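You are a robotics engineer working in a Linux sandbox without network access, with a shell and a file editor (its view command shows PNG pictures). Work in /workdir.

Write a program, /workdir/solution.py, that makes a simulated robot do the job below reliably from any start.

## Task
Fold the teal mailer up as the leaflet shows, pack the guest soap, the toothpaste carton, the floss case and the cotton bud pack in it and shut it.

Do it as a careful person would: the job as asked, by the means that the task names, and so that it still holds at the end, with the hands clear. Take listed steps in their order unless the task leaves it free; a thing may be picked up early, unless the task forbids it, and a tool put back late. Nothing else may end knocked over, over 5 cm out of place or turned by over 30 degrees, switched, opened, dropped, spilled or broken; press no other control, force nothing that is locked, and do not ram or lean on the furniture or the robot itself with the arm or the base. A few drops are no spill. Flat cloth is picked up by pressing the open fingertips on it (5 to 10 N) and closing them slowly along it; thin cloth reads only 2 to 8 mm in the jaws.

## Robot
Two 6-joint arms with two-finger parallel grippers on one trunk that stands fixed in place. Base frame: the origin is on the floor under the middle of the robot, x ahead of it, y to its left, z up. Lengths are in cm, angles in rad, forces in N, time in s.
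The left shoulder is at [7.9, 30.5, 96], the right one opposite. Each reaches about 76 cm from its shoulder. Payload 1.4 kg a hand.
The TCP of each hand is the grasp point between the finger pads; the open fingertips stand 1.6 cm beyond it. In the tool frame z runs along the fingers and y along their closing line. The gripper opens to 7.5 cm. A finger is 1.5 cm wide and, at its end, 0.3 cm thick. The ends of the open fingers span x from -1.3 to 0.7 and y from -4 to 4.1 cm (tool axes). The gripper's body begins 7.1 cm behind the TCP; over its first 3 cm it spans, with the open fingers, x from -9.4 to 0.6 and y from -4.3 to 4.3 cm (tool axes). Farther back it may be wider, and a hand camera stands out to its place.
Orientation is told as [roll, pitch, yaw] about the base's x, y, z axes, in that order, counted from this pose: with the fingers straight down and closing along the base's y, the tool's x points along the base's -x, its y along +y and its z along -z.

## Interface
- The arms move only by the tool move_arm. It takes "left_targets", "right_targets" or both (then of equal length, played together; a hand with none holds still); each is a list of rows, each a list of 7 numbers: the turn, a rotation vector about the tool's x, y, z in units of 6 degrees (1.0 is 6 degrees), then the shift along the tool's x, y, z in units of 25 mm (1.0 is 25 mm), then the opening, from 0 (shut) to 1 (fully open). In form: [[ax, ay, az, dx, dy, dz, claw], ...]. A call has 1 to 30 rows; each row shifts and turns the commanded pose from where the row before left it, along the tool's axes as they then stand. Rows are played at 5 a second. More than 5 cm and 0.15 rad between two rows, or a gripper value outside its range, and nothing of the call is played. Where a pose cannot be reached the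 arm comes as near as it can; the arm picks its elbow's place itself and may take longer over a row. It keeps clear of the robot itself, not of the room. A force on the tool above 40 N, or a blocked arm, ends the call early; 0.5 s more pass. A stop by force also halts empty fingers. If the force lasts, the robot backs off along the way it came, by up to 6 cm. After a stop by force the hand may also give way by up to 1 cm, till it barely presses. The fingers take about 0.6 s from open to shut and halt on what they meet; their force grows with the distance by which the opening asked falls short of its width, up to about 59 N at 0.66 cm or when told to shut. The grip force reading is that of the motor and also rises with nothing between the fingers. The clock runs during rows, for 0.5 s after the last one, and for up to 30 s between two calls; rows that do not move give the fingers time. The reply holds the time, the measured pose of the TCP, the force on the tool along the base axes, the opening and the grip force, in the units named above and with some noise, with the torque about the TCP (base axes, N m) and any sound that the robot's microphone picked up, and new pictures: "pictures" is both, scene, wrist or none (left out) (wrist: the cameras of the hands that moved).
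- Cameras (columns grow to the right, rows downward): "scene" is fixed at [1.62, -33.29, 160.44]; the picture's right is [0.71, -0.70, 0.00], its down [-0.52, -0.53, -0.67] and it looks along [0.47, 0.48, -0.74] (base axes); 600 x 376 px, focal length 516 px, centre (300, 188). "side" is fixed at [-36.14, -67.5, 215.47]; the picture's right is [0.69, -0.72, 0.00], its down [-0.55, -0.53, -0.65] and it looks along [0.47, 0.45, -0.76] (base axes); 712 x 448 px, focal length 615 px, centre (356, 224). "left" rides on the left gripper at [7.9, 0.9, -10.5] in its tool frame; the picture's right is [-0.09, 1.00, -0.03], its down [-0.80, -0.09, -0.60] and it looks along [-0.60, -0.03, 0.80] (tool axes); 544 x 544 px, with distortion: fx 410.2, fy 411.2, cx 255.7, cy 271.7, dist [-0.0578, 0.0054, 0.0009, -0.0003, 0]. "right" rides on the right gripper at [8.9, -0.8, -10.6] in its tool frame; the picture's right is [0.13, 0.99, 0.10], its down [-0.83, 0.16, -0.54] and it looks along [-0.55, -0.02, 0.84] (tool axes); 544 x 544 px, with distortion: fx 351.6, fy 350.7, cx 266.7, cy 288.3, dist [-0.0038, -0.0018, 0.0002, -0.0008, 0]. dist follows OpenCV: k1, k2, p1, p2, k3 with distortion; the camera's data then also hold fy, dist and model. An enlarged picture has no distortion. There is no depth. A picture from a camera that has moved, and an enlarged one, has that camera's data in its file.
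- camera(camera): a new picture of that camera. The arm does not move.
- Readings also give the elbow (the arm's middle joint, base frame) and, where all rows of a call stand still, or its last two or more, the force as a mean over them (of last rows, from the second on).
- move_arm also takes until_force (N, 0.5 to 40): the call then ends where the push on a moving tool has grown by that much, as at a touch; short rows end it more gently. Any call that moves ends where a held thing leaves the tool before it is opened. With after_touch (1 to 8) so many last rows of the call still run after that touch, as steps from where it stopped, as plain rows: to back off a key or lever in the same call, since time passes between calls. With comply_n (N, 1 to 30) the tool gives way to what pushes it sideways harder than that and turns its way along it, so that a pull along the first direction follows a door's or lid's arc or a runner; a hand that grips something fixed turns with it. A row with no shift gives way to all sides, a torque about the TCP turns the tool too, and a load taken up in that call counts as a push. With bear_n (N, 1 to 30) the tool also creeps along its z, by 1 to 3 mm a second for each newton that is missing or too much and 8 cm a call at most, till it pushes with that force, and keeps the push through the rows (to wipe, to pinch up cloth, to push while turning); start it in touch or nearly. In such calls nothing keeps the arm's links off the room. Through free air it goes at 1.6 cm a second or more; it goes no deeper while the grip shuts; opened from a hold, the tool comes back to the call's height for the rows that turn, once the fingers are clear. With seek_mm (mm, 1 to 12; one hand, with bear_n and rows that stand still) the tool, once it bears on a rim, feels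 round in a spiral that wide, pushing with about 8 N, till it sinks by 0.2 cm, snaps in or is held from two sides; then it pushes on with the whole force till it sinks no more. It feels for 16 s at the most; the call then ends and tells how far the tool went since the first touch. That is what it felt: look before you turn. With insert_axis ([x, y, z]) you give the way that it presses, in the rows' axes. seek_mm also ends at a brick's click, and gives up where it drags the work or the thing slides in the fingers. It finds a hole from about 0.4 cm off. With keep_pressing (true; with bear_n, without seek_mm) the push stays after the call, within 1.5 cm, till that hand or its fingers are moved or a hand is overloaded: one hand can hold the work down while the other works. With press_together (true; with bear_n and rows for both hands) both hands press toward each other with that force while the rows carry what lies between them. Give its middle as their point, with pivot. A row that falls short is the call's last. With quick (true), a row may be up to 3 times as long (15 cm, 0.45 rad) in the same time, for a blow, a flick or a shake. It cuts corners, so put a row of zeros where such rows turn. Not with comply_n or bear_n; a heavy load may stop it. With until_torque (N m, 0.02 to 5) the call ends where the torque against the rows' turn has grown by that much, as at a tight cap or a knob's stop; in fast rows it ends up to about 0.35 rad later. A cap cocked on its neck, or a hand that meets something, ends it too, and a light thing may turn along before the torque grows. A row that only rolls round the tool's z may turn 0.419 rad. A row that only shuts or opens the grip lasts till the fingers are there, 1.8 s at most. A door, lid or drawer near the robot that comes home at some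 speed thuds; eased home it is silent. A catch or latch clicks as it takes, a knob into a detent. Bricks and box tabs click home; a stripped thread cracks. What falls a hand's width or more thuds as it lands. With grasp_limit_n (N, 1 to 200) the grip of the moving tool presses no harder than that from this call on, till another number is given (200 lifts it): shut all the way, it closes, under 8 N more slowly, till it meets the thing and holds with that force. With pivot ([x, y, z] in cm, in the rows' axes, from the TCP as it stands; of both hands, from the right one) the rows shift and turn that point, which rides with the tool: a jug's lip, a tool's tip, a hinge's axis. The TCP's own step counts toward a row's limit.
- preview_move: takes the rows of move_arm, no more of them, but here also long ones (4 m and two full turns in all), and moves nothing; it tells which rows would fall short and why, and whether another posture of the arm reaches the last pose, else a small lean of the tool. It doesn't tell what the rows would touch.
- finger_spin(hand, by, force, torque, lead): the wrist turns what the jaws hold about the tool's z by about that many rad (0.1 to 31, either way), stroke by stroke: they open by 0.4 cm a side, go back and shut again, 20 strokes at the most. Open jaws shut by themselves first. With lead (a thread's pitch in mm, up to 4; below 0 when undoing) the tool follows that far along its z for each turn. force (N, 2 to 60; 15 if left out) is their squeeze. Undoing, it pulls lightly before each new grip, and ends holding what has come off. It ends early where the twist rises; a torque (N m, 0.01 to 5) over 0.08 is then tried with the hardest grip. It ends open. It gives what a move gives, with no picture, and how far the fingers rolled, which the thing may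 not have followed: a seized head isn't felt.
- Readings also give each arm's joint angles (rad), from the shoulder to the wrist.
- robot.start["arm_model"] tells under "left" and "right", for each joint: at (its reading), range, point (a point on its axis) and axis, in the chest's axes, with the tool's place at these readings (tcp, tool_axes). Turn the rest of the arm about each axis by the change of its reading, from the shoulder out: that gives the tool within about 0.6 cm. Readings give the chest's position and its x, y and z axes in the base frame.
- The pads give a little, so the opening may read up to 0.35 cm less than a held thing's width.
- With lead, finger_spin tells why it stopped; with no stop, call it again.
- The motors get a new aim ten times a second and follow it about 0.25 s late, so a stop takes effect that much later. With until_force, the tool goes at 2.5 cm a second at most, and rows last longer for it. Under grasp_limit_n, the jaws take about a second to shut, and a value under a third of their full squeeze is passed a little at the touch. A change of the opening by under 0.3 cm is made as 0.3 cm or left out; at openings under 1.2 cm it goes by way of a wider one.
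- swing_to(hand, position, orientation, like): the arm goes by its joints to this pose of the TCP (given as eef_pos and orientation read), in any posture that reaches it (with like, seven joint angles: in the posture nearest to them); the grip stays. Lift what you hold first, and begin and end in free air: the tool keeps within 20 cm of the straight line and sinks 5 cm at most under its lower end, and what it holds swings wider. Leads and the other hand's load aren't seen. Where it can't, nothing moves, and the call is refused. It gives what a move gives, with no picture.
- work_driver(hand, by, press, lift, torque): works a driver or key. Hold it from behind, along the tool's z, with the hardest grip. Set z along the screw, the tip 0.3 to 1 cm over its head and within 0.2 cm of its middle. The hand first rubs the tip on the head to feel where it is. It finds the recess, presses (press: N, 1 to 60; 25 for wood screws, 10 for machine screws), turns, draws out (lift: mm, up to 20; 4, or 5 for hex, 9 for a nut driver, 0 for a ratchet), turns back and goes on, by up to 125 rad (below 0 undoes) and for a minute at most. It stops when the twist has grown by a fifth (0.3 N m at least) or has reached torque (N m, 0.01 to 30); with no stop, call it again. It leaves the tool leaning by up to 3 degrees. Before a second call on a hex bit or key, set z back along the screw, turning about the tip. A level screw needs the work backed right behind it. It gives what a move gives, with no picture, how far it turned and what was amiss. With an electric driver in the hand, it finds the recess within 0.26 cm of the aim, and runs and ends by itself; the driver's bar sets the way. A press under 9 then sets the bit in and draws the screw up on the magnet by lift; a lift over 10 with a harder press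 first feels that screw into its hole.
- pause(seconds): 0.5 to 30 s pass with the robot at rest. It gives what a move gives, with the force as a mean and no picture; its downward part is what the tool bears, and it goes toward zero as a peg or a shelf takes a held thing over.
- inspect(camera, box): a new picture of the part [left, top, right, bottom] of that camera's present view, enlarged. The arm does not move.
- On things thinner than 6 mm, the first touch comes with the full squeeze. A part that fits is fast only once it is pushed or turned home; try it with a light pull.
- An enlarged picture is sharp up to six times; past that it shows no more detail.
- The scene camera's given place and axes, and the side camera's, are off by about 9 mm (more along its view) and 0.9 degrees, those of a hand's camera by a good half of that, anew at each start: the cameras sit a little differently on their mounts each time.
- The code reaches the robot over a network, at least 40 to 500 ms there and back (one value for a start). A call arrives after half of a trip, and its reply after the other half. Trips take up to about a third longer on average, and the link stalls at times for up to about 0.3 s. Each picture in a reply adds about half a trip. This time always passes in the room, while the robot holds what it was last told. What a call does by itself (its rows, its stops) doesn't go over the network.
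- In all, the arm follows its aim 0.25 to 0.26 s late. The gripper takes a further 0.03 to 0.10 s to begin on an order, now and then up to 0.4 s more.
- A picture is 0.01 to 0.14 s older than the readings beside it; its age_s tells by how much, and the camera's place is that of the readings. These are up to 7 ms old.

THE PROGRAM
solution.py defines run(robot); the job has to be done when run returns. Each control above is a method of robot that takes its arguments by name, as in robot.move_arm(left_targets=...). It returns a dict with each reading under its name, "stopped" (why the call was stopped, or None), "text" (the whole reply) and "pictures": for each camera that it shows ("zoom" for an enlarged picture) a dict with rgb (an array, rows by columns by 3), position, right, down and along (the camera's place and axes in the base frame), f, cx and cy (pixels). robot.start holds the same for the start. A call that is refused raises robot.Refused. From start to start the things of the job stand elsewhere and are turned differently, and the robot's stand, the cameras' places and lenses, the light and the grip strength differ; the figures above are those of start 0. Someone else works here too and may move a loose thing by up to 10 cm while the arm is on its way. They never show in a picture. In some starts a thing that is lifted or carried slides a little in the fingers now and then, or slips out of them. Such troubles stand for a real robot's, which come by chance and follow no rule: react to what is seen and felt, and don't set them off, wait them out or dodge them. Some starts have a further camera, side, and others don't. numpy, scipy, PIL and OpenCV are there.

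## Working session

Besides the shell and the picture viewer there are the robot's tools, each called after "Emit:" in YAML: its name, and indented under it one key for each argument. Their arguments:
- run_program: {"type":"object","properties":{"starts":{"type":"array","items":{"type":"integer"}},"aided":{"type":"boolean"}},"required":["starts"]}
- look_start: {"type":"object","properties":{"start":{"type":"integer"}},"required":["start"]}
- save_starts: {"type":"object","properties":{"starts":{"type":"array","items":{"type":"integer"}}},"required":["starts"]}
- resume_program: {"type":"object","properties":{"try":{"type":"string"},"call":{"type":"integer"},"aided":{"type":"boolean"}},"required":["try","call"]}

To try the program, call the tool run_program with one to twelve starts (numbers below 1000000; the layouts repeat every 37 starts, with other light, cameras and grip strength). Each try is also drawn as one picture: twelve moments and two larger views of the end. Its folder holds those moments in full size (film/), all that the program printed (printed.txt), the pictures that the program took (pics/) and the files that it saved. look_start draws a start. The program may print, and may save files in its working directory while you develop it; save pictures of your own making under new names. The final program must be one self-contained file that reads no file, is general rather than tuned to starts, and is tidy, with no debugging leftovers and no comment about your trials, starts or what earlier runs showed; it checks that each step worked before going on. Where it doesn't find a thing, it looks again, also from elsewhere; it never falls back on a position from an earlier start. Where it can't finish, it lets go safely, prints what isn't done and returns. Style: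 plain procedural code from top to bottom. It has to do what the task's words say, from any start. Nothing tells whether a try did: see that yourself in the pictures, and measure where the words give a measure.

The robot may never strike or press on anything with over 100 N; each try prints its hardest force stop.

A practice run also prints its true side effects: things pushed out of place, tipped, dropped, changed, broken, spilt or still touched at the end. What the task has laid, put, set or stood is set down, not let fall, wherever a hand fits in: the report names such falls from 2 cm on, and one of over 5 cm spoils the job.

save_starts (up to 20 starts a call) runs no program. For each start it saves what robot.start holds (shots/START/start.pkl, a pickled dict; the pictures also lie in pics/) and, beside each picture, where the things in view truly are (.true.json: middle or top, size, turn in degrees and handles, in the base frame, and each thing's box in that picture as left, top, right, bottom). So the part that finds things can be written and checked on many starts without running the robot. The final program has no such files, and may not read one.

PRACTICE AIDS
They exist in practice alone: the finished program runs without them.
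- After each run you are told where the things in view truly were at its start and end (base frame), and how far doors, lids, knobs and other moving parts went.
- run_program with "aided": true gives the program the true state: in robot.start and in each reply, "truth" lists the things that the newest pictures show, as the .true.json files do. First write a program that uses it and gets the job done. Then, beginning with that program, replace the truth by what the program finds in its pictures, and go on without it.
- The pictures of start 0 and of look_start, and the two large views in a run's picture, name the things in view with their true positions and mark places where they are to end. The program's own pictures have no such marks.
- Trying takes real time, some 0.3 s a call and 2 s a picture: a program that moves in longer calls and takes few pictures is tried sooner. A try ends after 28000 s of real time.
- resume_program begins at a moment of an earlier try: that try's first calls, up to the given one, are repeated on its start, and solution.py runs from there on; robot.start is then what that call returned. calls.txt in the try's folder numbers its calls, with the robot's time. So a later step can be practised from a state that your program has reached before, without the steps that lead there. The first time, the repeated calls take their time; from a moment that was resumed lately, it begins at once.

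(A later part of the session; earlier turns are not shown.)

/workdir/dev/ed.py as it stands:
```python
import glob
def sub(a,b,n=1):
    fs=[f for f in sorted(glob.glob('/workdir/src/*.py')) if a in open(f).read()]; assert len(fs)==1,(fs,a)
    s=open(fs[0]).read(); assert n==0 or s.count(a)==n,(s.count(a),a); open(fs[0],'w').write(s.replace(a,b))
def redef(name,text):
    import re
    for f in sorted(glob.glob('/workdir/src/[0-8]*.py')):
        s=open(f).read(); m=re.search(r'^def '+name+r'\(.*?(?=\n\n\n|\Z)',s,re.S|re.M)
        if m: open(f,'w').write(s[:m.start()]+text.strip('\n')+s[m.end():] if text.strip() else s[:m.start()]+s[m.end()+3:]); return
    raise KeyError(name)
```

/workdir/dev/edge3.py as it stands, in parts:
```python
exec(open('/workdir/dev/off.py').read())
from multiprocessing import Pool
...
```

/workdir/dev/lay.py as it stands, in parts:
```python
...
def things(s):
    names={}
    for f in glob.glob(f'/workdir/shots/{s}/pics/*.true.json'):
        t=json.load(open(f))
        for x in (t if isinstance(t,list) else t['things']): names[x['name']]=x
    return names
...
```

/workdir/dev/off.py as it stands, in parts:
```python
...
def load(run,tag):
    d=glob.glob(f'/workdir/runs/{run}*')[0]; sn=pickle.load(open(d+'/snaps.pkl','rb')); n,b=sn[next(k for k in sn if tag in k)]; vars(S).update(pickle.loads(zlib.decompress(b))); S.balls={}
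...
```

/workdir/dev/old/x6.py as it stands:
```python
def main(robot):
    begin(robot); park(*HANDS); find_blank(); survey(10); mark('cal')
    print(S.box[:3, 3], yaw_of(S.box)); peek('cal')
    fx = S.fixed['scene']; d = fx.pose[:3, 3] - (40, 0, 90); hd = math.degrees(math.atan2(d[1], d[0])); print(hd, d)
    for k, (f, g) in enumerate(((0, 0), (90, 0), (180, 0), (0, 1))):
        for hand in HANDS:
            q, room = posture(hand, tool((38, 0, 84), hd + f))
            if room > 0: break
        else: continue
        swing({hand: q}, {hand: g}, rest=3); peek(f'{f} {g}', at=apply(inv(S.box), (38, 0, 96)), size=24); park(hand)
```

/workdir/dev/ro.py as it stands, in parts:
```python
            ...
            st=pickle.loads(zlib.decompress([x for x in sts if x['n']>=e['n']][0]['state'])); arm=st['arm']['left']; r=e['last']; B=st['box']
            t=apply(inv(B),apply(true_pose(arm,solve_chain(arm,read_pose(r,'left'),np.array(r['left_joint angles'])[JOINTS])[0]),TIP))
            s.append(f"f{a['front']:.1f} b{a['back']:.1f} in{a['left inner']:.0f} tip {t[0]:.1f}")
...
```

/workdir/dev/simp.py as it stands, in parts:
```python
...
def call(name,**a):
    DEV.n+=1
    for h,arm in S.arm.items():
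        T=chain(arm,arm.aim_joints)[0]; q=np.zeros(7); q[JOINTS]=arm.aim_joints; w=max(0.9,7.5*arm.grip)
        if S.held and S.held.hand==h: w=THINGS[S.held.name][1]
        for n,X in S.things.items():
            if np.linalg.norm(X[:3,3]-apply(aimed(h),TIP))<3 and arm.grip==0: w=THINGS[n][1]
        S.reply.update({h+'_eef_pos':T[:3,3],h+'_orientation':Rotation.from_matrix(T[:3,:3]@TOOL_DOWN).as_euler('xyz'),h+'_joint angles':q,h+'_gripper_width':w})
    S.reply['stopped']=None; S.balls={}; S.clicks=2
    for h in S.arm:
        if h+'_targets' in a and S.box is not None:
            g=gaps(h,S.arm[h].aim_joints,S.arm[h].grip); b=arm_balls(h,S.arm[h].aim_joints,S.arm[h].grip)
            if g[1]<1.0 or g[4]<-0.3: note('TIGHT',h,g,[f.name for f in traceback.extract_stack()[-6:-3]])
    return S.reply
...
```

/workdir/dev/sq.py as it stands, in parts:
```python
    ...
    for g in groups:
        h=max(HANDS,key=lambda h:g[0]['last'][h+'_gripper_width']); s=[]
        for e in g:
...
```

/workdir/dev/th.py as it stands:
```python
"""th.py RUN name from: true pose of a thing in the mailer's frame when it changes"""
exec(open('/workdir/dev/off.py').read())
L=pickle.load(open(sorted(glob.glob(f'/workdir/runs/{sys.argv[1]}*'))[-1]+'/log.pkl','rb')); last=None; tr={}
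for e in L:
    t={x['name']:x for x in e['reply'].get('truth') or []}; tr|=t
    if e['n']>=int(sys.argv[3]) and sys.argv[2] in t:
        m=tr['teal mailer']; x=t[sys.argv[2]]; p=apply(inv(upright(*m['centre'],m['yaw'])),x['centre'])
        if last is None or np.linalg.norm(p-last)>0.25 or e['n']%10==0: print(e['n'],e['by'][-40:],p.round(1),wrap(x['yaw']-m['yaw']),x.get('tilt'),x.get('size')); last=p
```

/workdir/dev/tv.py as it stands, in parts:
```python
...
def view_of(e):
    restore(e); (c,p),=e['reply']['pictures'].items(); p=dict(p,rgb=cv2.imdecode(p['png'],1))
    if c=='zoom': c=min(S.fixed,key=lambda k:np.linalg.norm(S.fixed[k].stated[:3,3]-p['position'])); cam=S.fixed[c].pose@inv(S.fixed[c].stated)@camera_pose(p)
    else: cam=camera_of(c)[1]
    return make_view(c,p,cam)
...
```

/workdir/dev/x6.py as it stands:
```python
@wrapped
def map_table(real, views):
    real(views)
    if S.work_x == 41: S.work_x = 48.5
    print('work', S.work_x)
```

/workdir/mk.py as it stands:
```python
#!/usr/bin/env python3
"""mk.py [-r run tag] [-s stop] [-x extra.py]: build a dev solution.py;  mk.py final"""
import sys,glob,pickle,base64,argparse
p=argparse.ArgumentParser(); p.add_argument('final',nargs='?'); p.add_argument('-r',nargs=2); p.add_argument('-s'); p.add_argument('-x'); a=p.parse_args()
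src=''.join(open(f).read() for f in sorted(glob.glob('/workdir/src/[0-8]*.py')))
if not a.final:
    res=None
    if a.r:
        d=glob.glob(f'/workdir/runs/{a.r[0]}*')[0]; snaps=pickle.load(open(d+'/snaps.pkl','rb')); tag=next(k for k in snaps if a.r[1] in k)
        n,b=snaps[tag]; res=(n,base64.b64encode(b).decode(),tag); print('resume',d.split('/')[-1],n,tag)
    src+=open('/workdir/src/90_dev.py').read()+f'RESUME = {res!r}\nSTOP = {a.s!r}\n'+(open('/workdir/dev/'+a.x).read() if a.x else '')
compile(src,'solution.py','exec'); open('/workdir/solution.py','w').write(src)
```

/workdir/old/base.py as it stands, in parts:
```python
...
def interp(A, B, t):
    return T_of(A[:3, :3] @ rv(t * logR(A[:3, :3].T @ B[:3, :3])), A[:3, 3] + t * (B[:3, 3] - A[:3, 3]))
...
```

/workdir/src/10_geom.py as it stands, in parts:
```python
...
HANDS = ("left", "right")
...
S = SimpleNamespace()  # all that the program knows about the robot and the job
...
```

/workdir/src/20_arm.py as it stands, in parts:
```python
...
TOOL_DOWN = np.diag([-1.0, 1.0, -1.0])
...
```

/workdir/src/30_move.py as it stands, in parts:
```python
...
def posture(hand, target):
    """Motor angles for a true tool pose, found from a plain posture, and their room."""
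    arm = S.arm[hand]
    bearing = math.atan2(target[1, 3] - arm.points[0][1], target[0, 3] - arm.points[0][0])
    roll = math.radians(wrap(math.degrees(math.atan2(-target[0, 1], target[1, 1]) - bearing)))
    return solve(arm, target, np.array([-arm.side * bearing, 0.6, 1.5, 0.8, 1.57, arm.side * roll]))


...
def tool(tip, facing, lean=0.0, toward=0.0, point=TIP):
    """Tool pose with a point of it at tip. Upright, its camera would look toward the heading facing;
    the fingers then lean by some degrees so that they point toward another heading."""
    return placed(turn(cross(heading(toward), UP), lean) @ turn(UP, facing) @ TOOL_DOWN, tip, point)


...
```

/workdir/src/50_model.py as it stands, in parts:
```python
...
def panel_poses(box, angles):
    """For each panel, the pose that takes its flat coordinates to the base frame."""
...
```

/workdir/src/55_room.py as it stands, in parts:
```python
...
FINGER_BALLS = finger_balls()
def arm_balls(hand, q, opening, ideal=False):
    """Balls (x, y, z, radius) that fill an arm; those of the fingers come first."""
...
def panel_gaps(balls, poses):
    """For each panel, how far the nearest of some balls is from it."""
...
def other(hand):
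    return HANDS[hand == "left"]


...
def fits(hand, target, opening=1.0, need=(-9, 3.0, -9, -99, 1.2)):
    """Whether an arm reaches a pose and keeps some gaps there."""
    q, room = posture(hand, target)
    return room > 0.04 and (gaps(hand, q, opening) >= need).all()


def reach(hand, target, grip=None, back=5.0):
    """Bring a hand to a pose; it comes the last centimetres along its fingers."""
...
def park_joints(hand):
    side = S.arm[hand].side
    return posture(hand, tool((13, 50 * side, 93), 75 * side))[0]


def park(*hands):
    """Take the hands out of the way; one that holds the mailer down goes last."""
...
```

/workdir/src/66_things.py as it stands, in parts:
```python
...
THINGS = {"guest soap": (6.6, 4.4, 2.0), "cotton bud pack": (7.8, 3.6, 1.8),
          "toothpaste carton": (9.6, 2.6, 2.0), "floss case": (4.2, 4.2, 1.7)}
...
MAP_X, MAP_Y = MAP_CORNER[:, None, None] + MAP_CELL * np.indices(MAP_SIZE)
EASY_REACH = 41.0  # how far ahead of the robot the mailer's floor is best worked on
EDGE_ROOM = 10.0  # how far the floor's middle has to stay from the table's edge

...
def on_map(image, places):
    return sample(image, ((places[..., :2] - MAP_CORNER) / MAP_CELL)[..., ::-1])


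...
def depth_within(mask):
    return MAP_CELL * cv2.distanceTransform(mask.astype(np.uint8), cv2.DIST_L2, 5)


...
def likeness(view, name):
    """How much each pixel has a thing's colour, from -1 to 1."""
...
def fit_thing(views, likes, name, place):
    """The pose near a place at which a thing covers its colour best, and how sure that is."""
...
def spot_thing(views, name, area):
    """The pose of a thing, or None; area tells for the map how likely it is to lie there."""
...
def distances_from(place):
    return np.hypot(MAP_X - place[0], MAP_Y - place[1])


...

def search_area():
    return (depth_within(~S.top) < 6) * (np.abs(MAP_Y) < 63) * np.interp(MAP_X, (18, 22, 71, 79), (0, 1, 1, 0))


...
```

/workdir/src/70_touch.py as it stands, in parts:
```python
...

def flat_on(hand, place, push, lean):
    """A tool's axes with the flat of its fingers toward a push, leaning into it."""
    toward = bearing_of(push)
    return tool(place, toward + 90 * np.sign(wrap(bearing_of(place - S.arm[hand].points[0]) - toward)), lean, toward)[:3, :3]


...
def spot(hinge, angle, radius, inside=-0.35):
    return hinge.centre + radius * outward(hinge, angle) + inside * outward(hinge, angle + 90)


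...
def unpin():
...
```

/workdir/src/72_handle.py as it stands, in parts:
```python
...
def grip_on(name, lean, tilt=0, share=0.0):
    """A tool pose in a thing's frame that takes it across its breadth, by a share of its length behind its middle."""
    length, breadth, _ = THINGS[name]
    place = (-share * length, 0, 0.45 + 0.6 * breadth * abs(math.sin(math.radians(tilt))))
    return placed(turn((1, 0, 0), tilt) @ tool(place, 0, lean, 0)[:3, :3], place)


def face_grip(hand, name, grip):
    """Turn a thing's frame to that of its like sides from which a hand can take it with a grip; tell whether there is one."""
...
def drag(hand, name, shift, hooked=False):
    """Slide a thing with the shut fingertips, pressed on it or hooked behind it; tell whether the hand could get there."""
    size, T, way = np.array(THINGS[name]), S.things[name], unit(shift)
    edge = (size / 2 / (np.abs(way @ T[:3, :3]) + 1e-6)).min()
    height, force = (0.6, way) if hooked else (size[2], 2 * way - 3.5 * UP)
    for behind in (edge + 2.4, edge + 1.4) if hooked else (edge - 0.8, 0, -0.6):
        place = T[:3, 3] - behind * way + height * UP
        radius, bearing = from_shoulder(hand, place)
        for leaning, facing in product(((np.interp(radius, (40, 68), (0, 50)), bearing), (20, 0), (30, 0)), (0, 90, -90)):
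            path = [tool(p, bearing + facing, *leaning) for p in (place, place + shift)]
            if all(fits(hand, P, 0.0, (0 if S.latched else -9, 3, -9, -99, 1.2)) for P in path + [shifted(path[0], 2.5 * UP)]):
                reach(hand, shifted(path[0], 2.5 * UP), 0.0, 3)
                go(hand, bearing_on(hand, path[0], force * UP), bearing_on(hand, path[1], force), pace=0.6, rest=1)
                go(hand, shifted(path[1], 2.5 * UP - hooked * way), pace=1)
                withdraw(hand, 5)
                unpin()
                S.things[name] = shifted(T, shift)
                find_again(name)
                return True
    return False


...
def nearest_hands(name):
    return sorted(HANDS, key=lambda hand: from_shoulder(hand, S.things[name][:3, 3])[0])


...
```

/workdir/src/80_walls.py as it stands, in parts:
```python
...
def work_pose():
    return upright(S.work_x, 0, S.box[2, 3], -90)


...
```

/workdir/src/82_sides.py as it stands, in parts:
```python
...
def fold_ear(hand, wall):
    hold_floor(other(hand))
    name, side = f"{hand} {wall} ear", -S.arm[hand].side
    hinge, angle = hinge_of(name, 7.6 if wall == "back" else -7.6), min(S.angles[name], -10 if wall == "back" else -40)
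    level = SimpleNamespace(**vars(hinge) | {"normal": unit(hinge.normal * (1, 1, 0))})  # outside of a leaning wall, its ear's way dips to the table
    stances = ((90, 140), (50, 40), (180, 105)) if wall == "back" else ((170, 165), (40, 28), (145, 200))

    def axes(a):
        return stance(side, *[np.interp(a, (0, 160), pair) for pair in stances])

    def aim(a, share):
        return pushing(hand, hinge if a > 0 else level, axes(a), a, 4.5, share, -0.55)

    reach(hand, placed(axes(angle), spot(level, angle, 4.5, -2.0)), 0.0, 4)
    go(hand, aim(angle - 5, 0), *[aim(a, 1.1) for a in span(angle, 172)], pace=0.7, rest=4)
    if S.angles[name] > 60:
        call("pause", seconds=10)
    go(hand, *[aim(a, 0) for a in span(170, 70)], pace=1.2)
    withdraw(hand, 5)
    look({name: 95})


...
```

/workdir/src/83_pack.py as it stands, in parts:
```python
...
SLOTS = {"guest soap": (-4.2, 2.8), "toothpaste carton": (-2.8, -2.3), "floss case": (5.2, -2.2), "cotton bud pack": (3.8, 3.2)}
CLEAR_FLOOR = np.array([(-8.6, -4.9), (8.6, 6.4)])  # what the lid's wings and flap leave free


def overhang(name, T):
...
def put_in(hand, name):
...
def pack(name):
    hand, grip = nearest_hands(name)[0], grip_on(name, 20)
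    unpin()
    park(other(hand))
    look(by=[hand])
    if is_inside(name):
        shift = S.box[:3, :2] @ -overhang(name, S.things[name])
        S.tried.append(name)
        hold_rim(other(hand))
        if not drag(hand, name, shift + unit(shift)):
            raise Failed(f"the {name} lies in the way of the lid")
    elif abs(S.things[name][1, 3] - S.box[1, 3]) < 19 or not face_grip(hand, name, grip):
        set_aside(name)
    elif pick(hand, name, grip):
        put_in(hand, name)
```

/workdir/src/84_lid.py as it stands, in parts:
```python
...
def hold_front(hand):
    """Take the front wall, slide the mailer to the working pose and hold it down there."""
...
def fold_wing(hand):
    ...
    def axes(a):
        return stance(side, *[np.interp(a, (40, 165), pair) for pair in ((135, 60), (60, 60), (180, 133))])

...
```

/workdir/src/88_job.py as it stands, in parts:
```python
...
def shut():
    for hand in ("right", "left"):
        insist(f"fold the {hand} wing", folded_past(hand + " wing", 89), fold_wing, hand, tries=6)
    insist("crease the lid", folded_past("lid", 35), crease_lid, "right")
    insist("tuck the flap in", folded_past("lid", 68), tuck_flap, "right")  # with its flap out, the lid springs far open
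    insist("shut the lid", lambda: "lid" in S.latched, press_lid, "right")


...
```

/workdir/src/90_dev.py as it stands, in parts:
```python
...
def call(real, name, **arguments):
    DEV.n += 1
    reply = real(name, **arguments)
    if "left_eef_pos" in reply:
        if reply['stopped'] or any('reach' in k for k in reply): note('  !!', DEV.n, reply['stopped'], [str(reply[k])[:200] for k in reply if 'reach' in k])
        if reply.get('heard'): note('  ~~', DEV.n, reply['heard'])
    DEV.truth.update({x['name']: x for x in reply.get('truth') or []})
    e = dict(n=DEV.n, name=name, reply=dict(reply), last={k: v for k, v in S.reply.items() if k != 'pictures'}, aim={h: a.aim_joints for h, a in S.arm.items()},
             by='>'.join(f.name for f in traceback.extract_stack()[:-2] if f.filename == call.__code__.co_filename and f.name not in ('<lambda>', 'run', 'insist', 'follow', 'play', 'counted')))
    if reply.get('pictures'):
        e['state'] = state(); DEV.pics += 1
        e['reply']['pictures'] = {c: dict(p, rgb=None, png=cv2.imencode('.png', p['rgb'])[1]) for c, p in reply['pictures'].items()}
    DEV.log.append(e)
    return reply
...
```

```bash
cd /workdir && cat > dev/dry.py <<'E'
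"""dry.py RUN xs [steps]: kinematic dry run of the facing steps with the mailer at other distances; elbow angle / gap of the gripper body to the panels"""
exec(open('/workdir/dev/off.py').read())
from multiprocessing import Pool
Z=SimpleNamespace(q=[])
def fake():
    r=dict(stopped=None,time_s=0)
    for h,a in S.arm.items():
        r|={h+'_eef_pos':a.aim[:3,3],h+'_orientation':Rotation.from_matrix(a.aim[:3,:3]@TOOL_DOWN).as_euler('xyz'),h+'_joint angles':np.insert(a.aim_joints,2,0),h+'_gripper_width':7.5*a.grip}
    S.reply,S.balls=r,{}; return r
def call(name,**k): return fake()
_aim=aim_at
def aim_at(hand,q): Z.q.append((hand,q)); return _aim(hand,q)
def look(expected=None,**k): S.angles|=expected or {}
def peek(*a): pass
def sight_thing(*a): return True
def still_held(): return True
def pack1(name):
    hand=nearest_hands(name)[0]; unpin(); park(other(hand)); g=grip_on(name,20); face_grip(hand,name,g); reach(hand,S.things[name]@g,0.5)
    S.held=SimpleNamespace(hand=hand,name=name,grip=g,width=3); Z.q=[]; put_in(hand,name)
STEPS={f'fold the {h} {w} ear':(fold_ear,h,w) for h in HANDS for w in('back','front')}|{f'lift the {h} side':(lift_side,h) for h in HANDS}|{f'lock the {h} side':(roll_side,h) for h in HANDS}|{f'pack the {n}':(pack1,n) for n in SLOTS}|{f'fold the {h} wing':(fold_wing,h) for h in HANDS}|{'crease the lid':(crease_lid,'right'),'tuck the flap in':(tuck_flap,'right'),'shut the lid':(press_lid,'right')}
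def one(job):
    tag,x=job; load(sys.argv[1],tag+'#1'); S.work_x=x; S.box=work_pose(); S.pin=None; S.adrift=set()
    for h in HANDS: _aim(h,park_joints(h))
    fake(); Z.q=[]
    try: STEPS[tag][0](*STEPS[tag][1:])
    except Failed as e: return 'X '+'>'.join(f.name for f in traceback.extract_tb(e.__traceback__)[2:4])[:15]
    P=panel_poses(S.box,S.angles); P={k:P[k] for k in('lid','flap','back','front')}
    return f'{min(q[2] for h,q in Z.q):.2f}/{min(min(panel_gaps(arm_balls(h,q,0)[2*len(FINGER_BALLS):-6],P).values()) for h,q in Z.q[::2]):.1f}'
xs=[float(x) for x in sys.argv[2].split(',')]; tags=[t for t in STEPS if len(sys.argv)<4 or any(k in t for k in sys.argv[3:])]
with Pool(6) as p: R=p.map(one,[(t,x) for t in tags for x in xs])
for i,t in enumerate(tags): print(t[:26].ljust(26),*[r.ljust(17) for r in R[i*len(xs):(i+1)*len(xs)]])
E
python3 dev/dry.py 103_start120 41,43,45,47,49
```

```text
fold the left back ear     1.09/-1.5         0.88/-1.6         0.55/-1.5         X reach           X reach          
fold the left front ear    1.73/-1.5         1.62/-1.6         1.51/-1.5         1.38/-1.6         1.24/-1.7        
fold the right back ear    1.13/-1.6         0.93/-1.5         0.64/-1.6         X reach           X reach          
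fold the right front ear   1.73/-1.6         1.62/-1.5         1.50/-1.6         1.37/-1.7         1.23/-1.9        
lift the left side         1.67/-1.5         1.55/-1.6         1.42/-1.5         1.27/-1.6         1.10/-1.6        
lift the right side        1.68/-1.5         1.56/-1.3         1.42/-1.5         1.28/-1.6         1.11/-1.9        
lock the left side         1.60/-1.3         1.48/-1.4         1.35/-1.6         1.20/-1.6         1.03/-1.6        
lock the right side        1.61/-1.6         1.49/-1.4         1.36/-1.5         1.21/-1.7         1.04/-1.7        
pack the guest soap        1.24/-0.1         1.11/-0.3         0.96/-0.4         0.76/-0.5         X put_in>bring   
pack the toothpaste carton 1.50/-3.4         1.39/-3.4         1.28/-1.9         1.14/-2.3         0.97/-3.1        
pack the floss case        1.15/-2.6         1.00/-2.6         0.82/-2.7         0.53/-2.7         X put_in>bring   
pack the cotton bud pack   1.56/-0.2         1.45/-0.3         1.33/-0.4         1.20/-0.5         1.04/-0.5        
fold the left wing         1.10/0.1          0.90/0.1          0.59/0.2          X reach           X reach          
fold the right wing        1.11/0.5          0.91/0.5          0.61/0.5          X reach           X reach          
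crease the lid             1.50/1.4          1.37/1.4          1.23/1.4          1.06/1.4          0.86/1.4         
tuck the flap in           1.55/5.6          1.45/5.6          1.33/5.6          1.20/5.4          1.04/5.3         
shut the lid               1.75/5.0          1.63/4.9          1.51/4.7          1.37/4.5          1.21/4.2         
```

```bash
cd /workdir && python3 - <<'E'
exec(open('dev/ed.py').read())
sub('EDGE_ROOM = 10.0','EDGE_ROOM = 9.0')
sub('''def flat_on(hand''','''def stretch():
    """By how many degrees a hand has to swing its wrist toward the robot to get its fingertips behind a far mailer."""
    return np.interp(S.box[0, 3], (42.5, 49), (0, 28))


def flat_on(hand''')
sub('''    stances = ((90, 140), (50, 40), (180, 105)) if wall == "back" else ((170, 165), (40, 28), (145, 200))''',
'''    stances = ((90 - stretch(), 140), (50, 40), (180 - stretch(), 105)) if wall == "back" else ((170, 165), (40, 28), (145, 200))''')
sub('spot(level, angle, 4.5, -2.0)','spot(level, angle, 4.5, -2.0 - 0.02 * stretch())')
sub('((135, 60), (60, 60), (180, 133))','((135 - stretch(), 60), (60, 60), (180 - stretch(), 133))')
E
python3 dev/dry.py 103_start120 43,45,46,47,49 'back ear' wing; python3 dev/dry.py 106_start68 43,45,46,47,49 'right back ear'; python3 dev/dry.py 103_start122 43,45,46,47,49 pack; python3 - <<'E'
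exec(open('/workdir/dev/off.py').read())
for tag in ('right back ear#1','left back ear#1','pack the guest soap#1','pack the cotton bud pack#1'):
    o=[]
    for d in sorted(glob.glob('/workdir/runs/10[23]_*')): load(d.split('/')[-1],tag); o.append(round(float(S.box[0,3]-41),1))
    print(tag,min(o),np.median(o),max(o))
E
```

```text
fold the left back ear     0.98/-1.6         1.14/-1.5         1.18/-1.6         1.23/-1.6         1.30/-1.7        
fold the right back ear    1.02/-1.5         1.17/-1.6         1.22/-1.6         1.26/-1.7         1.33/-1.9        
fold the left wing         1.02/0.1          1.23/0.2          1.32/0.2          1.37/0.2          1.45/0.2         
fold the right wing        1.02/0.5          1.24/0.5          1.32/0.6          1.38/0.6          1.45/0.6         
fold the right back ear    0.94/-1.4         1.10/-1.5         1.15/-1.6         1.20/-1.7         1.26/-1.6        
pack the guest soap        1.06/0.8          0.90/0.8          0.79/0.7          0.67/0.7          X put_in>bring   
pack the toothpaste carton 0.94/-3.5         0.94/-0.9         0.94/-1.7         0.94/-2.4         0.94/-3.2        
pack the floss case        1.43/-3.1         1.31/-3.1         1.24/-3.0         1.16/-3.0         0.99/-3.0        
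pack the cotton bud pack   1.11/0.7          0.96/0.6          0.87/0.5          0.76/0.5          X put_in>bring   
right back ear#1 -0.2 0.3 0.7
left back ear#1 0.1 0.8500000000000001 1.5
pack the guest soap#1 0.6 1.25 2.3
pack the cotton bud pack#1 0.6 1.45 3.2
```

```bash
cd /workdir && python3 - <<'E'
exec(open('dev/ed.py').read())
sub('EDGE_ROOM = 9.0','EDGE_ROOM = 8.5')
sub('(42.5, 49), (0, 28))','(42.5, 49), (0, 21))')
sub('''    elif abs(S.things[name][1, 3] - S.box[1, 3]) < 19''','''    elif S.box[0, 3] > max(PACKING_REACH, S.work_x + 1):
        hold_front(hand)
    elif abs(S.things[name][1, 3] - S.box[1, 3]) < 19''')
sub('''what the lid's wings and flap leave free
''','''what the lid's wings and flap leave free
PACKING_REACH = 46.5  # a mailer that has crept farther ahead is drawn back first
''')
E
sed -i 's/48.5/46.0/' dev/x6.py; python3 dev/dry.py 103_start120 43,45,47,49 'back ear' wing; python3 dev/dry.py 106_start68 43,45,47,49 'right back ear'; ./mk.py -x x6.py
```

```text
fold the left back ear     0.96/-1.6         1.04/-1.5         1.08/-1.6         1.10/-1.7        
fold the right back ear    1.00/-1.5         1.08/-1.6         1.11/-1.7         1.14/-1.9        
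fold the left wing         0.99/0.1          1.11/0.2          1.22/0.2          1.27/0.2         
fold the right wing        1.00/0.5          1.12/0.5          1.23/0.6          1.27/0.6         
fold the right back ear    0.91/-1.4         1.00/-1.5         1.04/-1.7         1.06/-1.6        
```

Emit:
run_program:
  starts: [31,68,105,83,63,47]
  aided: true

```text
start 31: the program ran to its end; ended at 1741 s after 739 calls; force stops 0; side effects: none; picture: runs/107_start31/film.png
truly, at the start (base frame, cm): teal mailer middle [52.1, -0.6, 74.2], turned 26.0 degrees; guest soap middle [50.0, 31.8, 75.0], turned -146.0 degrees; teal mailer inside top [51.9, -0.2, 74.3], turned 26.0 degrees; toothpaste carton middle [74.2, -15.4, 75.0], turned -4.0 degrees; floss case middle [53.3, -23.0, 74.9], turned 15.0 degrees; cotton bud pack middle [53.2, 50.0, 74.9], turned 68.0 degrees; teal mailer tuck flap middle [40.7, 23.0, 74.2], turned to -0.0 degrees (shut 90.0, open 0.0); teal mailer left front ear middle [44.5, -14.0, 74.2], turned to -0.0 degrees (shut 90.0, open 0.0)
truly, at the end (base frame, cm): teal mailer middle [45.3, 0.2, 74.2], turned -89.0 degrees; guest soap middle [48.0, 4.6, 75.3], turned 92.0 degrees; teal mailer inside top [45.7, 0.2, 74.3], turned -89.0 degrees; toothpaste carton middle [43.2, 2.5, 75.3], turned 90.0 degrees; floss case middle [43.3, -5.1, 75.2], turned 94.0 degrees; cotton bud pack middle [48.7, -3.6, 75.2], turned -90.0 degrees
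truly, parts that move: teal mailer tuck flap turns from 90 (shut) to 0 (open) degrees: -0 at the start, -0 to 129.2 on the way, 88.2 at the end; teal mailer left front ear turns from 90 (shut) to 0 (open) degrees: -0 at the start, -23 to 171.9 on the way, 89.5 at the end; teal mailer left lid wing turns from 90 (shut) to 0 (open) degrees: 0 at the start, -1.1 to 172 on the way, 95.5 at the end; teal mailer lid turns from 90 (shut) to 0 (open) degrees: -0 at the start, -37.8 to 91.4 on the way, 91.4 at the end; teal mailer left back ear turns from 90 (shut) to 0 (open) degrees: 0 at the start, -26.1 to 172 on the way, 89.5 at the end; teal mailer back wall turns from 90 (shut) to 0 (open) degrees: -0 at the start, -0 to 145.7 on the way, 91.2 at the end; teal mailer left outer wall turns from 90 (shut) to 0 (open) degrees: -0 at the start, -0.3 to 90.9 on the way, 89.5 at the end; teal mailer left wall top turns from 90 (shut) to 0 (open) degrees: -0 at the start, -0.3 to 91.5 on the way, 89.1 at the end
edge [36.   -0.05]
work 44.5
The mailer is folded, packed and shut.
calls 739 pics 197 real 1706 retries ['set the toothpaste carton aside', 'pack the toothpaste carton', 'pack the toothpaste carton']

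start 68: the program ran to its end; ended at 1394 s after 709 calls; force stops 0; side effects: none; picture: runs/107_start68/film.png
truly, at the start (base frame, cm): teal mailer middle [52.1, -0.6, 74.2], turned 26.0 degrees; guest soap middle [50.0, 31.8, 75.0], turned -146.0 degrees; teal mailer inside top [51.9, -0.2, 74.3], turned 26.0 degrees; toothpaste carton middle [74.2, -15.4, 75.0], turned -4.0 degrees; floss case middle [53.3, -23.0, 74.9], turned 15.0 degrees; cotton bud pack middle [53.2, 50.0, 74.9], turned 68.0 degrees; teal mailer tuck flap middle [40.7, 23.0, 74.2], turned to -0.0 degrees (shut 90.0, open 0.0); teal mailer left front ear middle [44.5, -14.0, 74.2], turned to -0.0 degrees (shut 90.0, open 0.0); teal mailer left inner wall middle [34.0, -9.3, 74.2], turned to -0.0 degrees (shut 90.0, open 0.0); teal mailer left wall top middle [36.9, -7.9, 74.2], turned to -0.0 degrees (shut 90.0, open 0.0)
truly, at the end (base frame, cm): teal mailer middle [44.8, 0.1, 74.2], turned -89.0 degrees; guest soap middle [47.6, 4.6, 75.3], turned 92.0 degrees; teal mailer inside top [45.2, 0.1, 74.3], turned -89.0 degrees; toothpaste carton middle [42.9, 3.1, 75.3], turned 90.0 degrees; floss case middle [42.3, -4.7, 75.2], turned 95.0 degrees; cotton bud pack middle [48.0, -3.7, 75.2], turned -90.0 degrees
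truly, parts that move: teal mailer tuck flap turns from 90 (shut) to 0 (open) degrees: -0 at the start, -0 to 130.3 on the way, 88.4 at the end; teal mailer left front ear turns from 90 (shut) to 0 (open) degrees: -0 at the start, -29.5 to 171.9 on the way, 89.5 at the end; teal mailer left inner wall turns from 90 (shut) to 0 (open) degrees: -0 at the start, -0 to 110.1 on the way, 90 at the end; teal mailer left wall top turns from 90 (shut) to 0 (open) degrees: -0 at the start, -0 to 97.1 on the way, 89.3 at the end; teal mailer left lid wing turns from 90 (shut) to 0 (open) degrees: 0 at the start, 0 to 172 on the way, 94.4 at the end; teal mailer lid turns from 90 (shut) to 0 (open) degrees: -0 at the start, -37.6 to 91.2 on the way, 91.2 at the end; teal mailer left back ear turns from 90 (shut) to 0 (open) degrees: 0 at the start, -27.4 to 172 on the way, 89.5 at the end; teal mailer back wall turns from 90 (shut) to 0 (open) degrees: -0 at the start, -0 to 146.1 on the way, 91.2 at the end
edge [35.5  -0.06]
work 44.0
The mailer is folded, packed and shut.
calls 709 pics 189 real 1416 retries ['set the toothpaste carton aside']

start 105: the program ran to its end; ended at 1522 s after 726 calls; force stops 0; side effects: none; picture: runs/107_start105/film.png
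truly, at the start (base frame, cm): teal mailer middle [52.1, -0.6, 74.2], turned 26.0 degrees; guest soap middle [50.0, 31.8, 75.0], turned -146.0 degrees; teal mailer inside top [51.9, -0.2, 74.3], turned 26.0 degrees; toothpaste carton middle [74.2, -15.4, 75.0], turned -4.0 degrees; floss case middle [53.3, -23.0, 74.9], turned 15.0 degrees; cotton bud pack middle [53.2, 50.0, 74.9], turned 68.0 degrees; teal mailer tuck flap middle [40.7, 23.0, 74.2], turned to -0.0 degrees (shut 90.0, open 0.0); teal mailer left front ear middle [44.5, -14.0, 74.2], turned to -0.0 degrees (shut 90.0, open 0.0); teal mailer left inner wall middle [34.0, -9.3, 74.2], turned to -0.0 degrees (shut 90.0, open 0.0); teal mailer left wall top middle [36.9, -7.9, 74.2], turned to -0.0 degrees (shut 90.0, open 0.0)
truly, at the end (base frame, cm): teal mailer middle [44.6, 0.7, 74.2], turned -88.0 degrees; guest soap middle [47.0, 5.2, 75.3], turned 92.0 degrees; teal mailer inside top [45.0, 0.8, 74.3], turned -88.0 degrees; toothpaste carton middle [42.4, 3.0, 75.3], turned 91.0 degrees; floss case middle [42.4, -4.7, 75.2], turned 97.0 degrees; cotton bud pack middle [48.1, -2.9, 75.2], turned -87.0 degrees
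truly, parts that move: teal mailer tuck flap turns from 90 (shut) to 0 (open) degrees: -0 at the start, -0 to 137.4 on the way, 88.6 at the end; teal mailer left front ear turns from 90 (shut) to 0 (open) degrees: -0 at the start, -28.6 to 172 on the way, 89.5 at the end; teal mailer left inner wall turns from 90 (shut) to 0 (open) degrees: -0 at the start, -0 to 110.3 on the way, 90.7 at the end; teal mailer left wall top turns from 90 (shut) to 0 (open) degrees: -0 at the start, -0.2 to 91.7 on the way, 88.6 at the end; teal mailer left lid wing turns from 90 (shut) to 0 (open) degrees: 0 at the start, 0 to 172 on the way, 93.8 at the end; teal mailer lid turns from 90 (shut) to 0 (open) degrees: -0 at the start, -37.5 to 91.1 on the way, 91 at the end; teal mailer left back ear turns from 90 (shut) to 0 (open) degrees: 0 at the start, -22.9 to 172 on the way, 89.5 at the end; teal mailer back wall turns from 90 (shut) to 0 (open) degrees: -0 at the start, -0 to 144.5 on the way, 91.1 at the end
edge [35.5  -0.06]
work 44.0
The mailer is folded, packed and shut.
calls 726 pics 188 real 1569 retries ['set the toothpaste carton aside']

start 83: the program ran to its end; ended at 1458 s after 746 calls; force stops 0; side effects: none; picture: runs/107_start83/film.png
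truly, at the start (base frame, cm): teal mailer middle [53.1, 9.4, 73.9], turned 48.0 degrees; guest soap middle [69.4, -10.3, 74.7], turned -122.0 degrees; teal mailer inside top [52.8, 9.7, 74.0], turned 48.0 degrees; toothpaste carton middle [67.1, 38.7, 74.7], turned 122.0 degrees; floss case middle [52.6, 40.7, 74.6], turned -77.0 degrees; cotton bud pack middle [39.8, -18.3, 74.6], turned -139.0 degrees; teal mailer left inner wall middle [39.8, -5.6, 73.9], turned to 0.0 degrees (shut 90.0, open 0.0); teal mailer left back ear middle [38.1, 5.8, 73.9], turned to 0.0 degrees (shut 90.0, open 0.0); teal mailer left wall top middle [42.0, -3.1, 73.9], turned to 0.0 degrees (shut 90.0, open 0.0); teal mailer left lid wing middle [32.2, 12.7, 73.9], turned to 0.0 degrees (shut 90.0, open 0.0); teal mailer left outer wall middle [44.2, -0.6, 73.9], turned to -0.0 degrees (shut 90.0, open 0.0); teal mailer left front ear middle [51.3, -5.9, 73.9], turned to -0.0 degrees (shut 90.0, open 0.0); teal mailer back wall middle [46.4, 15.4, 73.9], turned to -0.0 degrees (shut 90.0, open 0.0); teal mailer lid middle [39.8, 21.2, 73.9], turned to -0.0 degrees (shut 90.0, open 0.0); teal mailer tuck flap middle [33.5, 26.8, 73.9], turned to -0.0 degrees (shut 90.0, open 0.0); teal mailer front wall middle [59.8, 3.5, 73.9], turned to 0.0 degrees (shut 90.0, open 0.0)
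truly, at the end (base frame, cm): teal mailer middle [40.8, 0.0, 73.9], turned -90.0 degrees; guest soap middle [43.8, 4.1, 75.0], turned -90.0 degrees; toothpaste carton middle [38.9, 2.6, 75.0], turned 91.0 degrees; floss case middle [37.9, -5.7, 74.9], turned 179.0 degrees; cotton bud pack middle [43.7, -4.0, 74.9], turned -91.0 degrees
truly, parts that move: teal mailer left inner wall turns from 90 (shut) to 0 (open) degrees: 0 at the start, 0 to 110.8 on the way, 86.8 at the end; teal mailer left back ear turns from 90 (shut) to 0 (open) degrees: 0 at the start, -32.3 to 172 on the way, 89.5 at the end; teal mailer left wall top turns from 90 (shut) to 0 (open) degrees: 0 at the start, 0 to 98.1 on the way, 92.5 at the end; teal mailer left lid wing turns from 90 (shut) to 0 (open) degrees: 0 at the start, 0 to 172 on the way, 94.8 at the end; teal mailer left outer wall turns from 90 (shut) to 0 (open) degrees: -0 at the start, -0.7 to 90.5 on the way, 89.6 at the end; teal mailer left front ear turns from 90 (shut) to 0 (open) degrees: -0 at the start, -27.9 to 171.9 on the way, 89.6 at the end; teal mailer back wall turns from 90 (shut) to 0 (open) degrees: -0 at the start, -0 to 147.9 on the way, 91 at the end; teal mailer lid turns from 90 (shut) to 0 (open) degrees: -0 at the start, -39.4 to 91.3 on the way, 91.3 at the end
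edge [33.    0.05]
work 41.5
The mailer is folded, packed and shut.
calls 746 pics 193 real 1438 retries ['set the cotton bud pack aside', 'set the toothpaste carton aside', 'set the guest soap aside', 'set the guest soap aside']

start 63: the program ran to its end; ended at 1533 s after 781 calls; force stops 0; side effects: none; picture: runs/107_start63/film.png
truly, at the start (base frame, cm): teal mailer middle [46.2, 2.8, 74.1], turned 117.0 degrees; guest soap middle [45.9, 26.4, 74.9], turned -155.0 degrees; teal mailer inside top [45.9, 2.7, 74.2], turned 117.0 degrees; toothpaste carton middle [51.0, -37.5, 74.9], turned -138.0 degrees; floss case middle [40.9, -25.2, 74.8], turned 96.0 degrees; cotton bud pack middle [44.4, 38.6, 74.8], turned 137.0 degrees; teal mailer right wall top middle [38.6, 17.8, 74.1], turned to 0.0 degrees (shut 90.0, open 0.0); teal mailer right outer wall middle [40.2, 14.8, 74.1], turned to 0.0 degrees (shut 90.0, open 0.0); teal mailer right inner wall middle [37.1, 20.8, 74.1], turned to 0.0 degrees (shut 90.0, open 0.0); teal mailer right back ear middle [32.7, 10.1, 74.1], turned to 0.0 degrees (shut 90.0, open 0.0); teal mailer right front ear middle [48.4, 18.1, 74.1], turned to -0.0 degrees (shut 90.0, open 0.0); teal mailer right lid wing middle [25.1, 5.0, 74.1], turned to 0.0 degrees (shut 90.0, open 0.0); teal mailer back wall middle [38.2, -1.2, 74.1], turned to -0.0 degrees (shut 90.0, open 0.0); teal mailer front wall middle [54.2, 6.9, 74.1], turned to 0.0 degrees (shut 90.0, open 0.0); teal mailer lid middle [30.4, -5.2, 74.1], turned to -0.0 degrees (shut 90.0, open 0.0); teal mailer tuck flap middle [22.9, -9.0, 74.1], turned to -0.0 degrees (shut 90.0, open 0.0)
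truly, at the end (base frame, cm): teal mailer middle [46.9, 0.0, 74.1], turned -90.0 degrees; guest soap middle [49.6, 4.3, 75.2], turned 90.0 degrees; toothpaste carton middle [44.8, 3.1, 75.2], turned -92.0 degrees; floss case middle [44.1, -5.0, 75.1], turned -176.0 degrees; cotton bud pack middle [49.7, -3.6, 75.1], turned 90.0 degrees
truly, parts that move: teal mailer right wall top turns from 90 (shut) to 0 (open) degrees: 0 at the start, 0 to 99 on the way, 93.5 at the end; teal mailer right outer wall turns from 90 (shut) to 0 (open) degrees: 0 at the start, 0 to 90.4 on the way, 89.6 at the end; teal mailer right inner wall turns from 90 (shut) to 0 (open) degrees: 0 at the start, 0 to 107.8 on the way, 85.8 at the end; teal mailer right back ear turns from 90 (shut) to 0 (open) degrees: 0 at the start, -35.1 to 170.8 on the way, 89.5 at the end; teal mailer right front ear turns from 90 (shut) to 0 (open) degrees: -0 at the start, -18.3 to 172 on the way, 89.5 at the end; teal mailer right lid wing turns from 90 (shut) to 0 (open) degrees: 0 at the start, -0.6 to 172 on the way, 94.7 at the end; teal mailer back wall turns from 90 (shut) to 0 (open) degrees: -0 at the start, -0 to 148.5 on the way, 91.2 at the end; teal mailer front wall turns from 90 (shut) to 0 (open) degrees: 0 at the start, 0 to 142.8 on the way, 89.3 at the end
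edge [30.5  -0.08]
work 46.0
The mailer is folded, packed and shut.
calls 781 pics 209 real 1594 retries ['pack the guest soap', 'pack the toothpaste carton', 'pack the toothpaste carton', 'pack the toothpaste carton']

start 47: the program ran to its end; ended at 1298 s after 709 calls; force stops 0; side effects: none; picture: runs/107_start47/film.png
truly, at the start (base frame, cm): teal mailer middle [46.2, 5.8, 75.0], turned -115.0 degrees; guest soap middle [65.4, 37.4, 75.8], turned 102.0 degrees; teal mailer inside top [46.6, 5.6, 75.1], turned -115.0 degrees; toothpaste carton middle [57.7, -21.8, 75.8], turned 95.0 degrees; floss case middle [70.6, -29.8, 75.7], turned 63.0 degrees; cotton bud pack middle [48.1, 37.0, 75.7], turned -121.0 degrees; teal mailer front wall middle [38.2, 9.6, 75.0], turned to 0.0 degrees (shut 90.0, open 0.0); teal mailer left front ear middle [43.6, 20.9, 75.0], turned to -0.0 degrees (shut 90.0, open 0.0); teal mailer right front ear middle [32.9, -1.9, 75.0], turned to -0.0 degrees (shut 90.0, open 0.0); teal mailer left outer wall middle [52.0, 17.9, 75.0], turned to -0.0 degrees (shut 90.0, open 0.0); teal mailer right outer wall middle [40.5, -6.4, 75.0], turned to -0.0 degrees (shut 90.0, open 0.0); teal mailer left wall top middle [53.4, 20.9, 75.0], turned to 0.0 degrees (shut 90.0, open 0.0); teal mailer right wall top middle [39.1, -9.4, 75.0], turned to 0.0 degrees (shut 90.0, open 0.0); teal mailer back wall middle [54.3, 1.9, 75.0], turned to -0.0 degrees (shut 90.0, open 0.0); teal mailer left inner wall middle [54.8, 23.9, 75.0], turned to 0.0 degrees (shut 90.0, open 0.0); teal mailer right inner wall middle [37.6, -12.4, 75.0], turned to 0.0 degrees (shut 90.0, open 0.0)
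truly, at the end (base frame, cm): teal mailer middle [46.2, 5.8, 75.0], turned -115.0 degrees; guest soap middle [55.8, 40.1, 75.8], turned 179.0 degrees; teal mailer inside top [46.6, 5.6, 75.1], turned -115.0 degrees; toothpaste carton middle [41.6, -41.1, 75.8], turned 179.0 degrees; floss case middle [77.0, -37.6, 75.7], turned 67.0 degrees; cotton bud pack middle [41.7, 40.1, 75.7], turned 179.0 degrees
truly, parts that move: teal mailer front wall turns from 90 (shut) to 0 (open) degrees: 0 at the start, 0 to 0 on the way, 0 at the end; teal mailer left front ear turns from 90 (shut) to 0 (open) degrees: -0 at the start, -0 to -0 on the way, -0 at the end; teal mailer right front ear turns from 90 (shut) to 0 (open) degrees: -0 at the start, -0 to -0 on the way, -0 at the end; teal mailer left outer wall turns from 90 (shut) to 0 (open) degrees: -0 at the start, -0 to -0 on the way, -0 at the end; teal mailer right outer wall turns from 90 (shut) to 0 (open) degrees: -0 at the start, -0 to -0 on the way, -0 at the end; teal mailer left wall top turns from 90 (shut) to 0 (open) degrees: 0 at the start, 0 to 0 on the way, 0 at the end; teal mailer right wall top turns from 90 (shut) to 0 (open) degrees: 0 at the start, 0 to 0 on the way, 0 at the end; teal mailer back wall turns from 90 (shut) to 0 (open) degrees: -0 at the start, -0 to -0 on the way, -0 at the end
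edge [30.5  -0.04]
work 46.0
Not finished: could not set the floss case aside: the floss case is not to be seen. The steps after that are not done either.
calls 709 pics 280 real 793 retries ['set the guest soap aside', 'set the floss case aside', 'set the floss case aside', 'set the floss case aside', 'set the floss case aside', 'set the floss case aside', 'set the floss case aside', 'set the floss case aside', 'set the floss case aside']
```

```bash
cd /workdir && cp -r src old/src_107; grep -A30 "floss case aside#1" runs/107_start47/log.txt | cut -c1-150 | head -22; python3 dev/th.py 107_start47 'floss case' 0 | cut -c1-120 | head -5
```

```text
== set the floss case aside#1: call 106 t=239.1
  FAILED 163 Failed('the floss case is not to be seen') ['set_aside:1734', 'pick:1602', 'sight_thing:2460', 'sight_thing:1582', 'find_things:2463', 'f
   look[172-173] scsi q0.65 at 46.8,6.1,-115 moved 0.1,0.1,-0 err 0.0,-0.1,0 
== set the floss case aside#2: call 173 t=359.9
  FAILED 229 Failed('the floss case is not to be seen') ['set_aside:1734', 'pick:1602', 'sight_thing:2460', 'sight_thing:1582', 'find_things:2463', 'f
   look[238-239] scsi q0.65 at 46.8,6.1,-115 moved -0.0,-0.0,0 err 0.0,-0.1,0 
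== set the floss case aside#3: call 239 t=476.3
  FAILED 295 Failed('the floss case is not to be seen') ['set_aside:1734', 'pick:1602', 'sight_thing:2460', 'sight_thing:1582', 'find_things:2463', 'f
   look[304-305] scsi q0.65 at 46.8,6.1,-115 moved -0.0,0.0,-0 err 0.0,-0.1,0 
== set the floss case aside#4: call 305 t=591.2
  FAILED 361 Failed('the floss case is not to be seen') ['set_aside:1734', 'pick:1602', 'sight_thing:2460', 'sight_thing:1582', 'find_things:2463', 'f
   look[370-371] scsi q0.65 at 46.8,6.1,-115 moved 0.0,-0.0,0 err 0.0,-0.1,0 
== set the floss case aside#5: call 371 t=706.1
  FAILED 427 Failed('the floss case is not to be seen') ['set_aside:1734', 'pick:1602', 'sight_thing:2460', 'sight_thing:1582', 'find_things:2463', 'f
   look[436-437] scsi q0.65 at 46.8,6.1,-115 moved -0.0,0.0,0 err 0.0,-0.1,0 
== set the floss case aside#6: call 437 t=822.8
  FAILED 493 Failed('the floss case is not to be seen') ['set_aside:1734', 'pick:1602', 'sight_thing:2460', 'sight_thing:1582', 'find_things:2463', 'f
   look[502-503] scsi q0.65 at 46.8,6.1,-115 moved 0.0,-0.0,0 err 0.0,-0.1,0 
== set the floss case aside#7: call 503 t=939.3
  FAILED 559 Failed('the floss case is not to be seen') ['set_aside:1734', 'pick:1602', 'sight_thing:2460', 'sight_thing:1582', 'find_things:2463', 'f
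   look[568-569] scsi q0.65 at 46.8,6.1,-115 moved -0.0,0.0,0 err 0.0,-0.1,0 
== set the floss case aside#8: call 569 t=1055.0
1 begin>begin>swing [22.  37.2  0.7] 178.0 0 [4.2, 4.2, 1.7]
10 _around>look_around>survey>survey>travel [22.  37.2  0.7] 178.0 0 [4.2, 4.2, 1.7]
20 _around>look_around>survey>survey>travel [22.  37.2  0.7] 178.0 0 [4.2, 4.2, 1.7]
30 ok_around>survey>survey>view_blank>shoot [22.  37.2  0.7] 178.0 0 [4.2, 4.2, 1.7]
40 survey>survey>view_blank_fixed>take_view [22.  37.2  0.7] 178.0 0 [4.2, 4.2, 1.7]
```

```bash
cd /workdir && python3 - <<'E'
exec(open('/workdir/dev/tv.py').read().split("if __name")[0])
L=pickle.load(open('/workdir/runs/107_start47/log.pkl','rb')); last=None
for e in L[:170]:
    for x in e['reply'].get('truth') or []:
        if x['name']=='floss case' and (last is None or np.linalg.norm(np.array(x['centre'])-last)>0.5):
            last=np.array(x['centre']); print(e['n'],e['by'][-40:],last,e['last']['right_eef_pos'])
V=[(e['n'],view_of(e)) for e in L if 106<=e['n']<=163 and 'state' in e]
area=(depth_within(~S.top)<6)*(np.abs(MAP_Y)<63)*np.interp(MAP_X,(18,22,80,88),(0,1,1,0))
print('top',on_map(depth_within(~S.top),np.array([[77.5,-37.5]])))
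for n,v in V[:1]:
    print(n,v.name,fit_thing([v],[likeness(v,'floss case')],'floss case',(77,-37.5))[0])
vs=[v for n,v in V[1:11]]; print(spot_thing(vs,'floss case',area))
# how far can a fingertip reach
for lean in (35,50,60,70,76):
    for f in (0,90,180):
        r=max([r for r in np.arange(55,86,0.5) if fits('right',tool((7.9+r,-30.5,S.table+0.6),f,lean,0),0.0) and fits('right',tool((7.9+r,-30.5,S.table+3.1),f,lean,0),0.0)],default=0)
        b=arm_balls('right',posture('right',tool((7.9+r,-30.5,S.table+0.6),f,lean,0))[0],0)[2*len(FINGER_BALLS):]
        print((lean,f,float(r),round(float((b[:,2]-b[:,3]).min()-S.table),1)),end=' ')
    print()
E
```

```text
1 begin>begin>swing [ 70.6 -29.8  75.7] [13.09, -50.07, 94.85]
111 pick>sight_thing>sight_thing>withdraw>go [ 77.  -37.6  75.7] [61.95, -25.71, 84.2]
top [0.]
106 left -1.0
[[  0.9    0.44   0.    77.83]
 [ -0.44   0.9    0.   -37.23]
 [  0.     0.     1.    74.34]
 [  0.     0.     0.     1.  ]]
(35, 0, 62.5, 4.8) (35, 90, 66.0, 5.7) (35, 180, 0.0, 2.4) 
(50, 0, 68.5, 0.7) (50, 90, 71.0, 3.5) (50, 180, 0.0, -0.8) 
(60, 0, 71.5, -2.0) (60, 90, 73.0, 1.9) (60, 180, 0.0, -3.5) 
(70, 0, 73.5, -4.8) (70, 90, 74.0, 0.1) (70, 180, 0.0, -7.2) 
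(76, 0, 74.5, -6.4) (76, 90, 74.0, -0.9) (76, 180, 0.0, -9.4) 
```

```bash
cd /workdir && python3 - <<'E'
exec(open('dev/ed.py').read())
sub('(np.abs(MAP_Y) < 63) * np.interp(MAP_X, (18, 22, 71, 79), (0, 1, 1, 0))','in_reach * np.interp(MAP_X, (18, 22, 71, 75), (0, 1, 1, 0.6))')
sub('''def search_area():
''','''def search_area():
    in_reach = (np.minimum(*[distances_from(arm.points[0]) for arm in S.arm.values()]) < 77) & (np.abs(MAP_Y) < 66)
''')
sub('else (edge - 0.8, 0, -0.6):','else (edge - 0.8, 0, -0.6, 0.8 - edge):')
sub('np.interp(radius, (40, 68), (0, 50)), bearing), (20, 0)','np.interp(radius, (40, 73), (0, 59)), bearing), (20, 0)')
E
cat > dev/fp.py <<'E'
"""scores of true things and of the best false finds in the first views"""
exec(open('/workdir/dev/tv.py').read().split("if __name")[0])
from multiprocessing import Pool
_fit=fit_thing
def one(d):
    global fit_thing
    L=pickle.load(open(d+'/log.pkl','rb')); true={}
    for e in L[:62]: true|={x['name']:np.array(x['centre']) for x in e['reply'].get('truth') or [] if x['name'] in THINGS}
    views=[view_of(e) for e in L if e['n']<68 and 'state' in e and 'find_things' in e['by']]
    global print; print=lambda *a:0
    map_table(views); area=search_area(); out=[]
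    for name in true:
        got=[]
        def fit_thing(*a): r=_fit(*a); got.append((r[0]*on_map(area,r[1][None,:3,3])[0],r[1][:3,3])); return r
        spot_thing(views,name,area)
        t=max([s for s,p in got if np.linalg.norm((p-true[name])[:2])<4],default=0); f=max([(s,int(p[0]),int(p[1])) for s,p in got if np.linalg.norm((p-true[name])[:2])>7],default=(0,0,0))
        out.append((round(float(f[0]),2),f[1:],round(float(t),2),name.split()[1],d.split('start')[1]))
    return out
with Pool(6) as p: R=sum(p.map(one,[d for g in ('095*','102*','103*','105*') for d in sorted(glob.glob('/workdir/runs/'+g))]),[])
print(*sorted(R,reverse=True)[:10],sep='\n'); print(sorted(r[2] for r in R)[:8])
E
python3 dev/fp.py; ./mk.py -r 107_start47 'set the floss case aside#1' -s 'lay the flat'
```

```text
(0.46, (82, -33), 0.95, 'carton', '122')
(0.42, (80, -40), 0.9, 'carton', '93')
(0.36, (81, -35), 0.89, 'carton', '85')
(0.35, (80, 24), 0.64, 'case', '78')
(0.33, (77, -58), 0.91, 'carton', '92')
(0.32, (72, 35), 0.67, 'case', '82')
(0.29, (78, 10), 0.75, 'case', '118')
(0.25, (79, 22), 0.61, 'case', '115')
(0.24, (80, 23), 0.7, 'case', '111')
(0.24, (79, 23), 0.72, 'case', '81')
[0.51, 0.54, 0.56, 0.58, 0.6, 0.6, 0.61, 0.61]
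resume 107_start47 106 set the floss case aside#1
```

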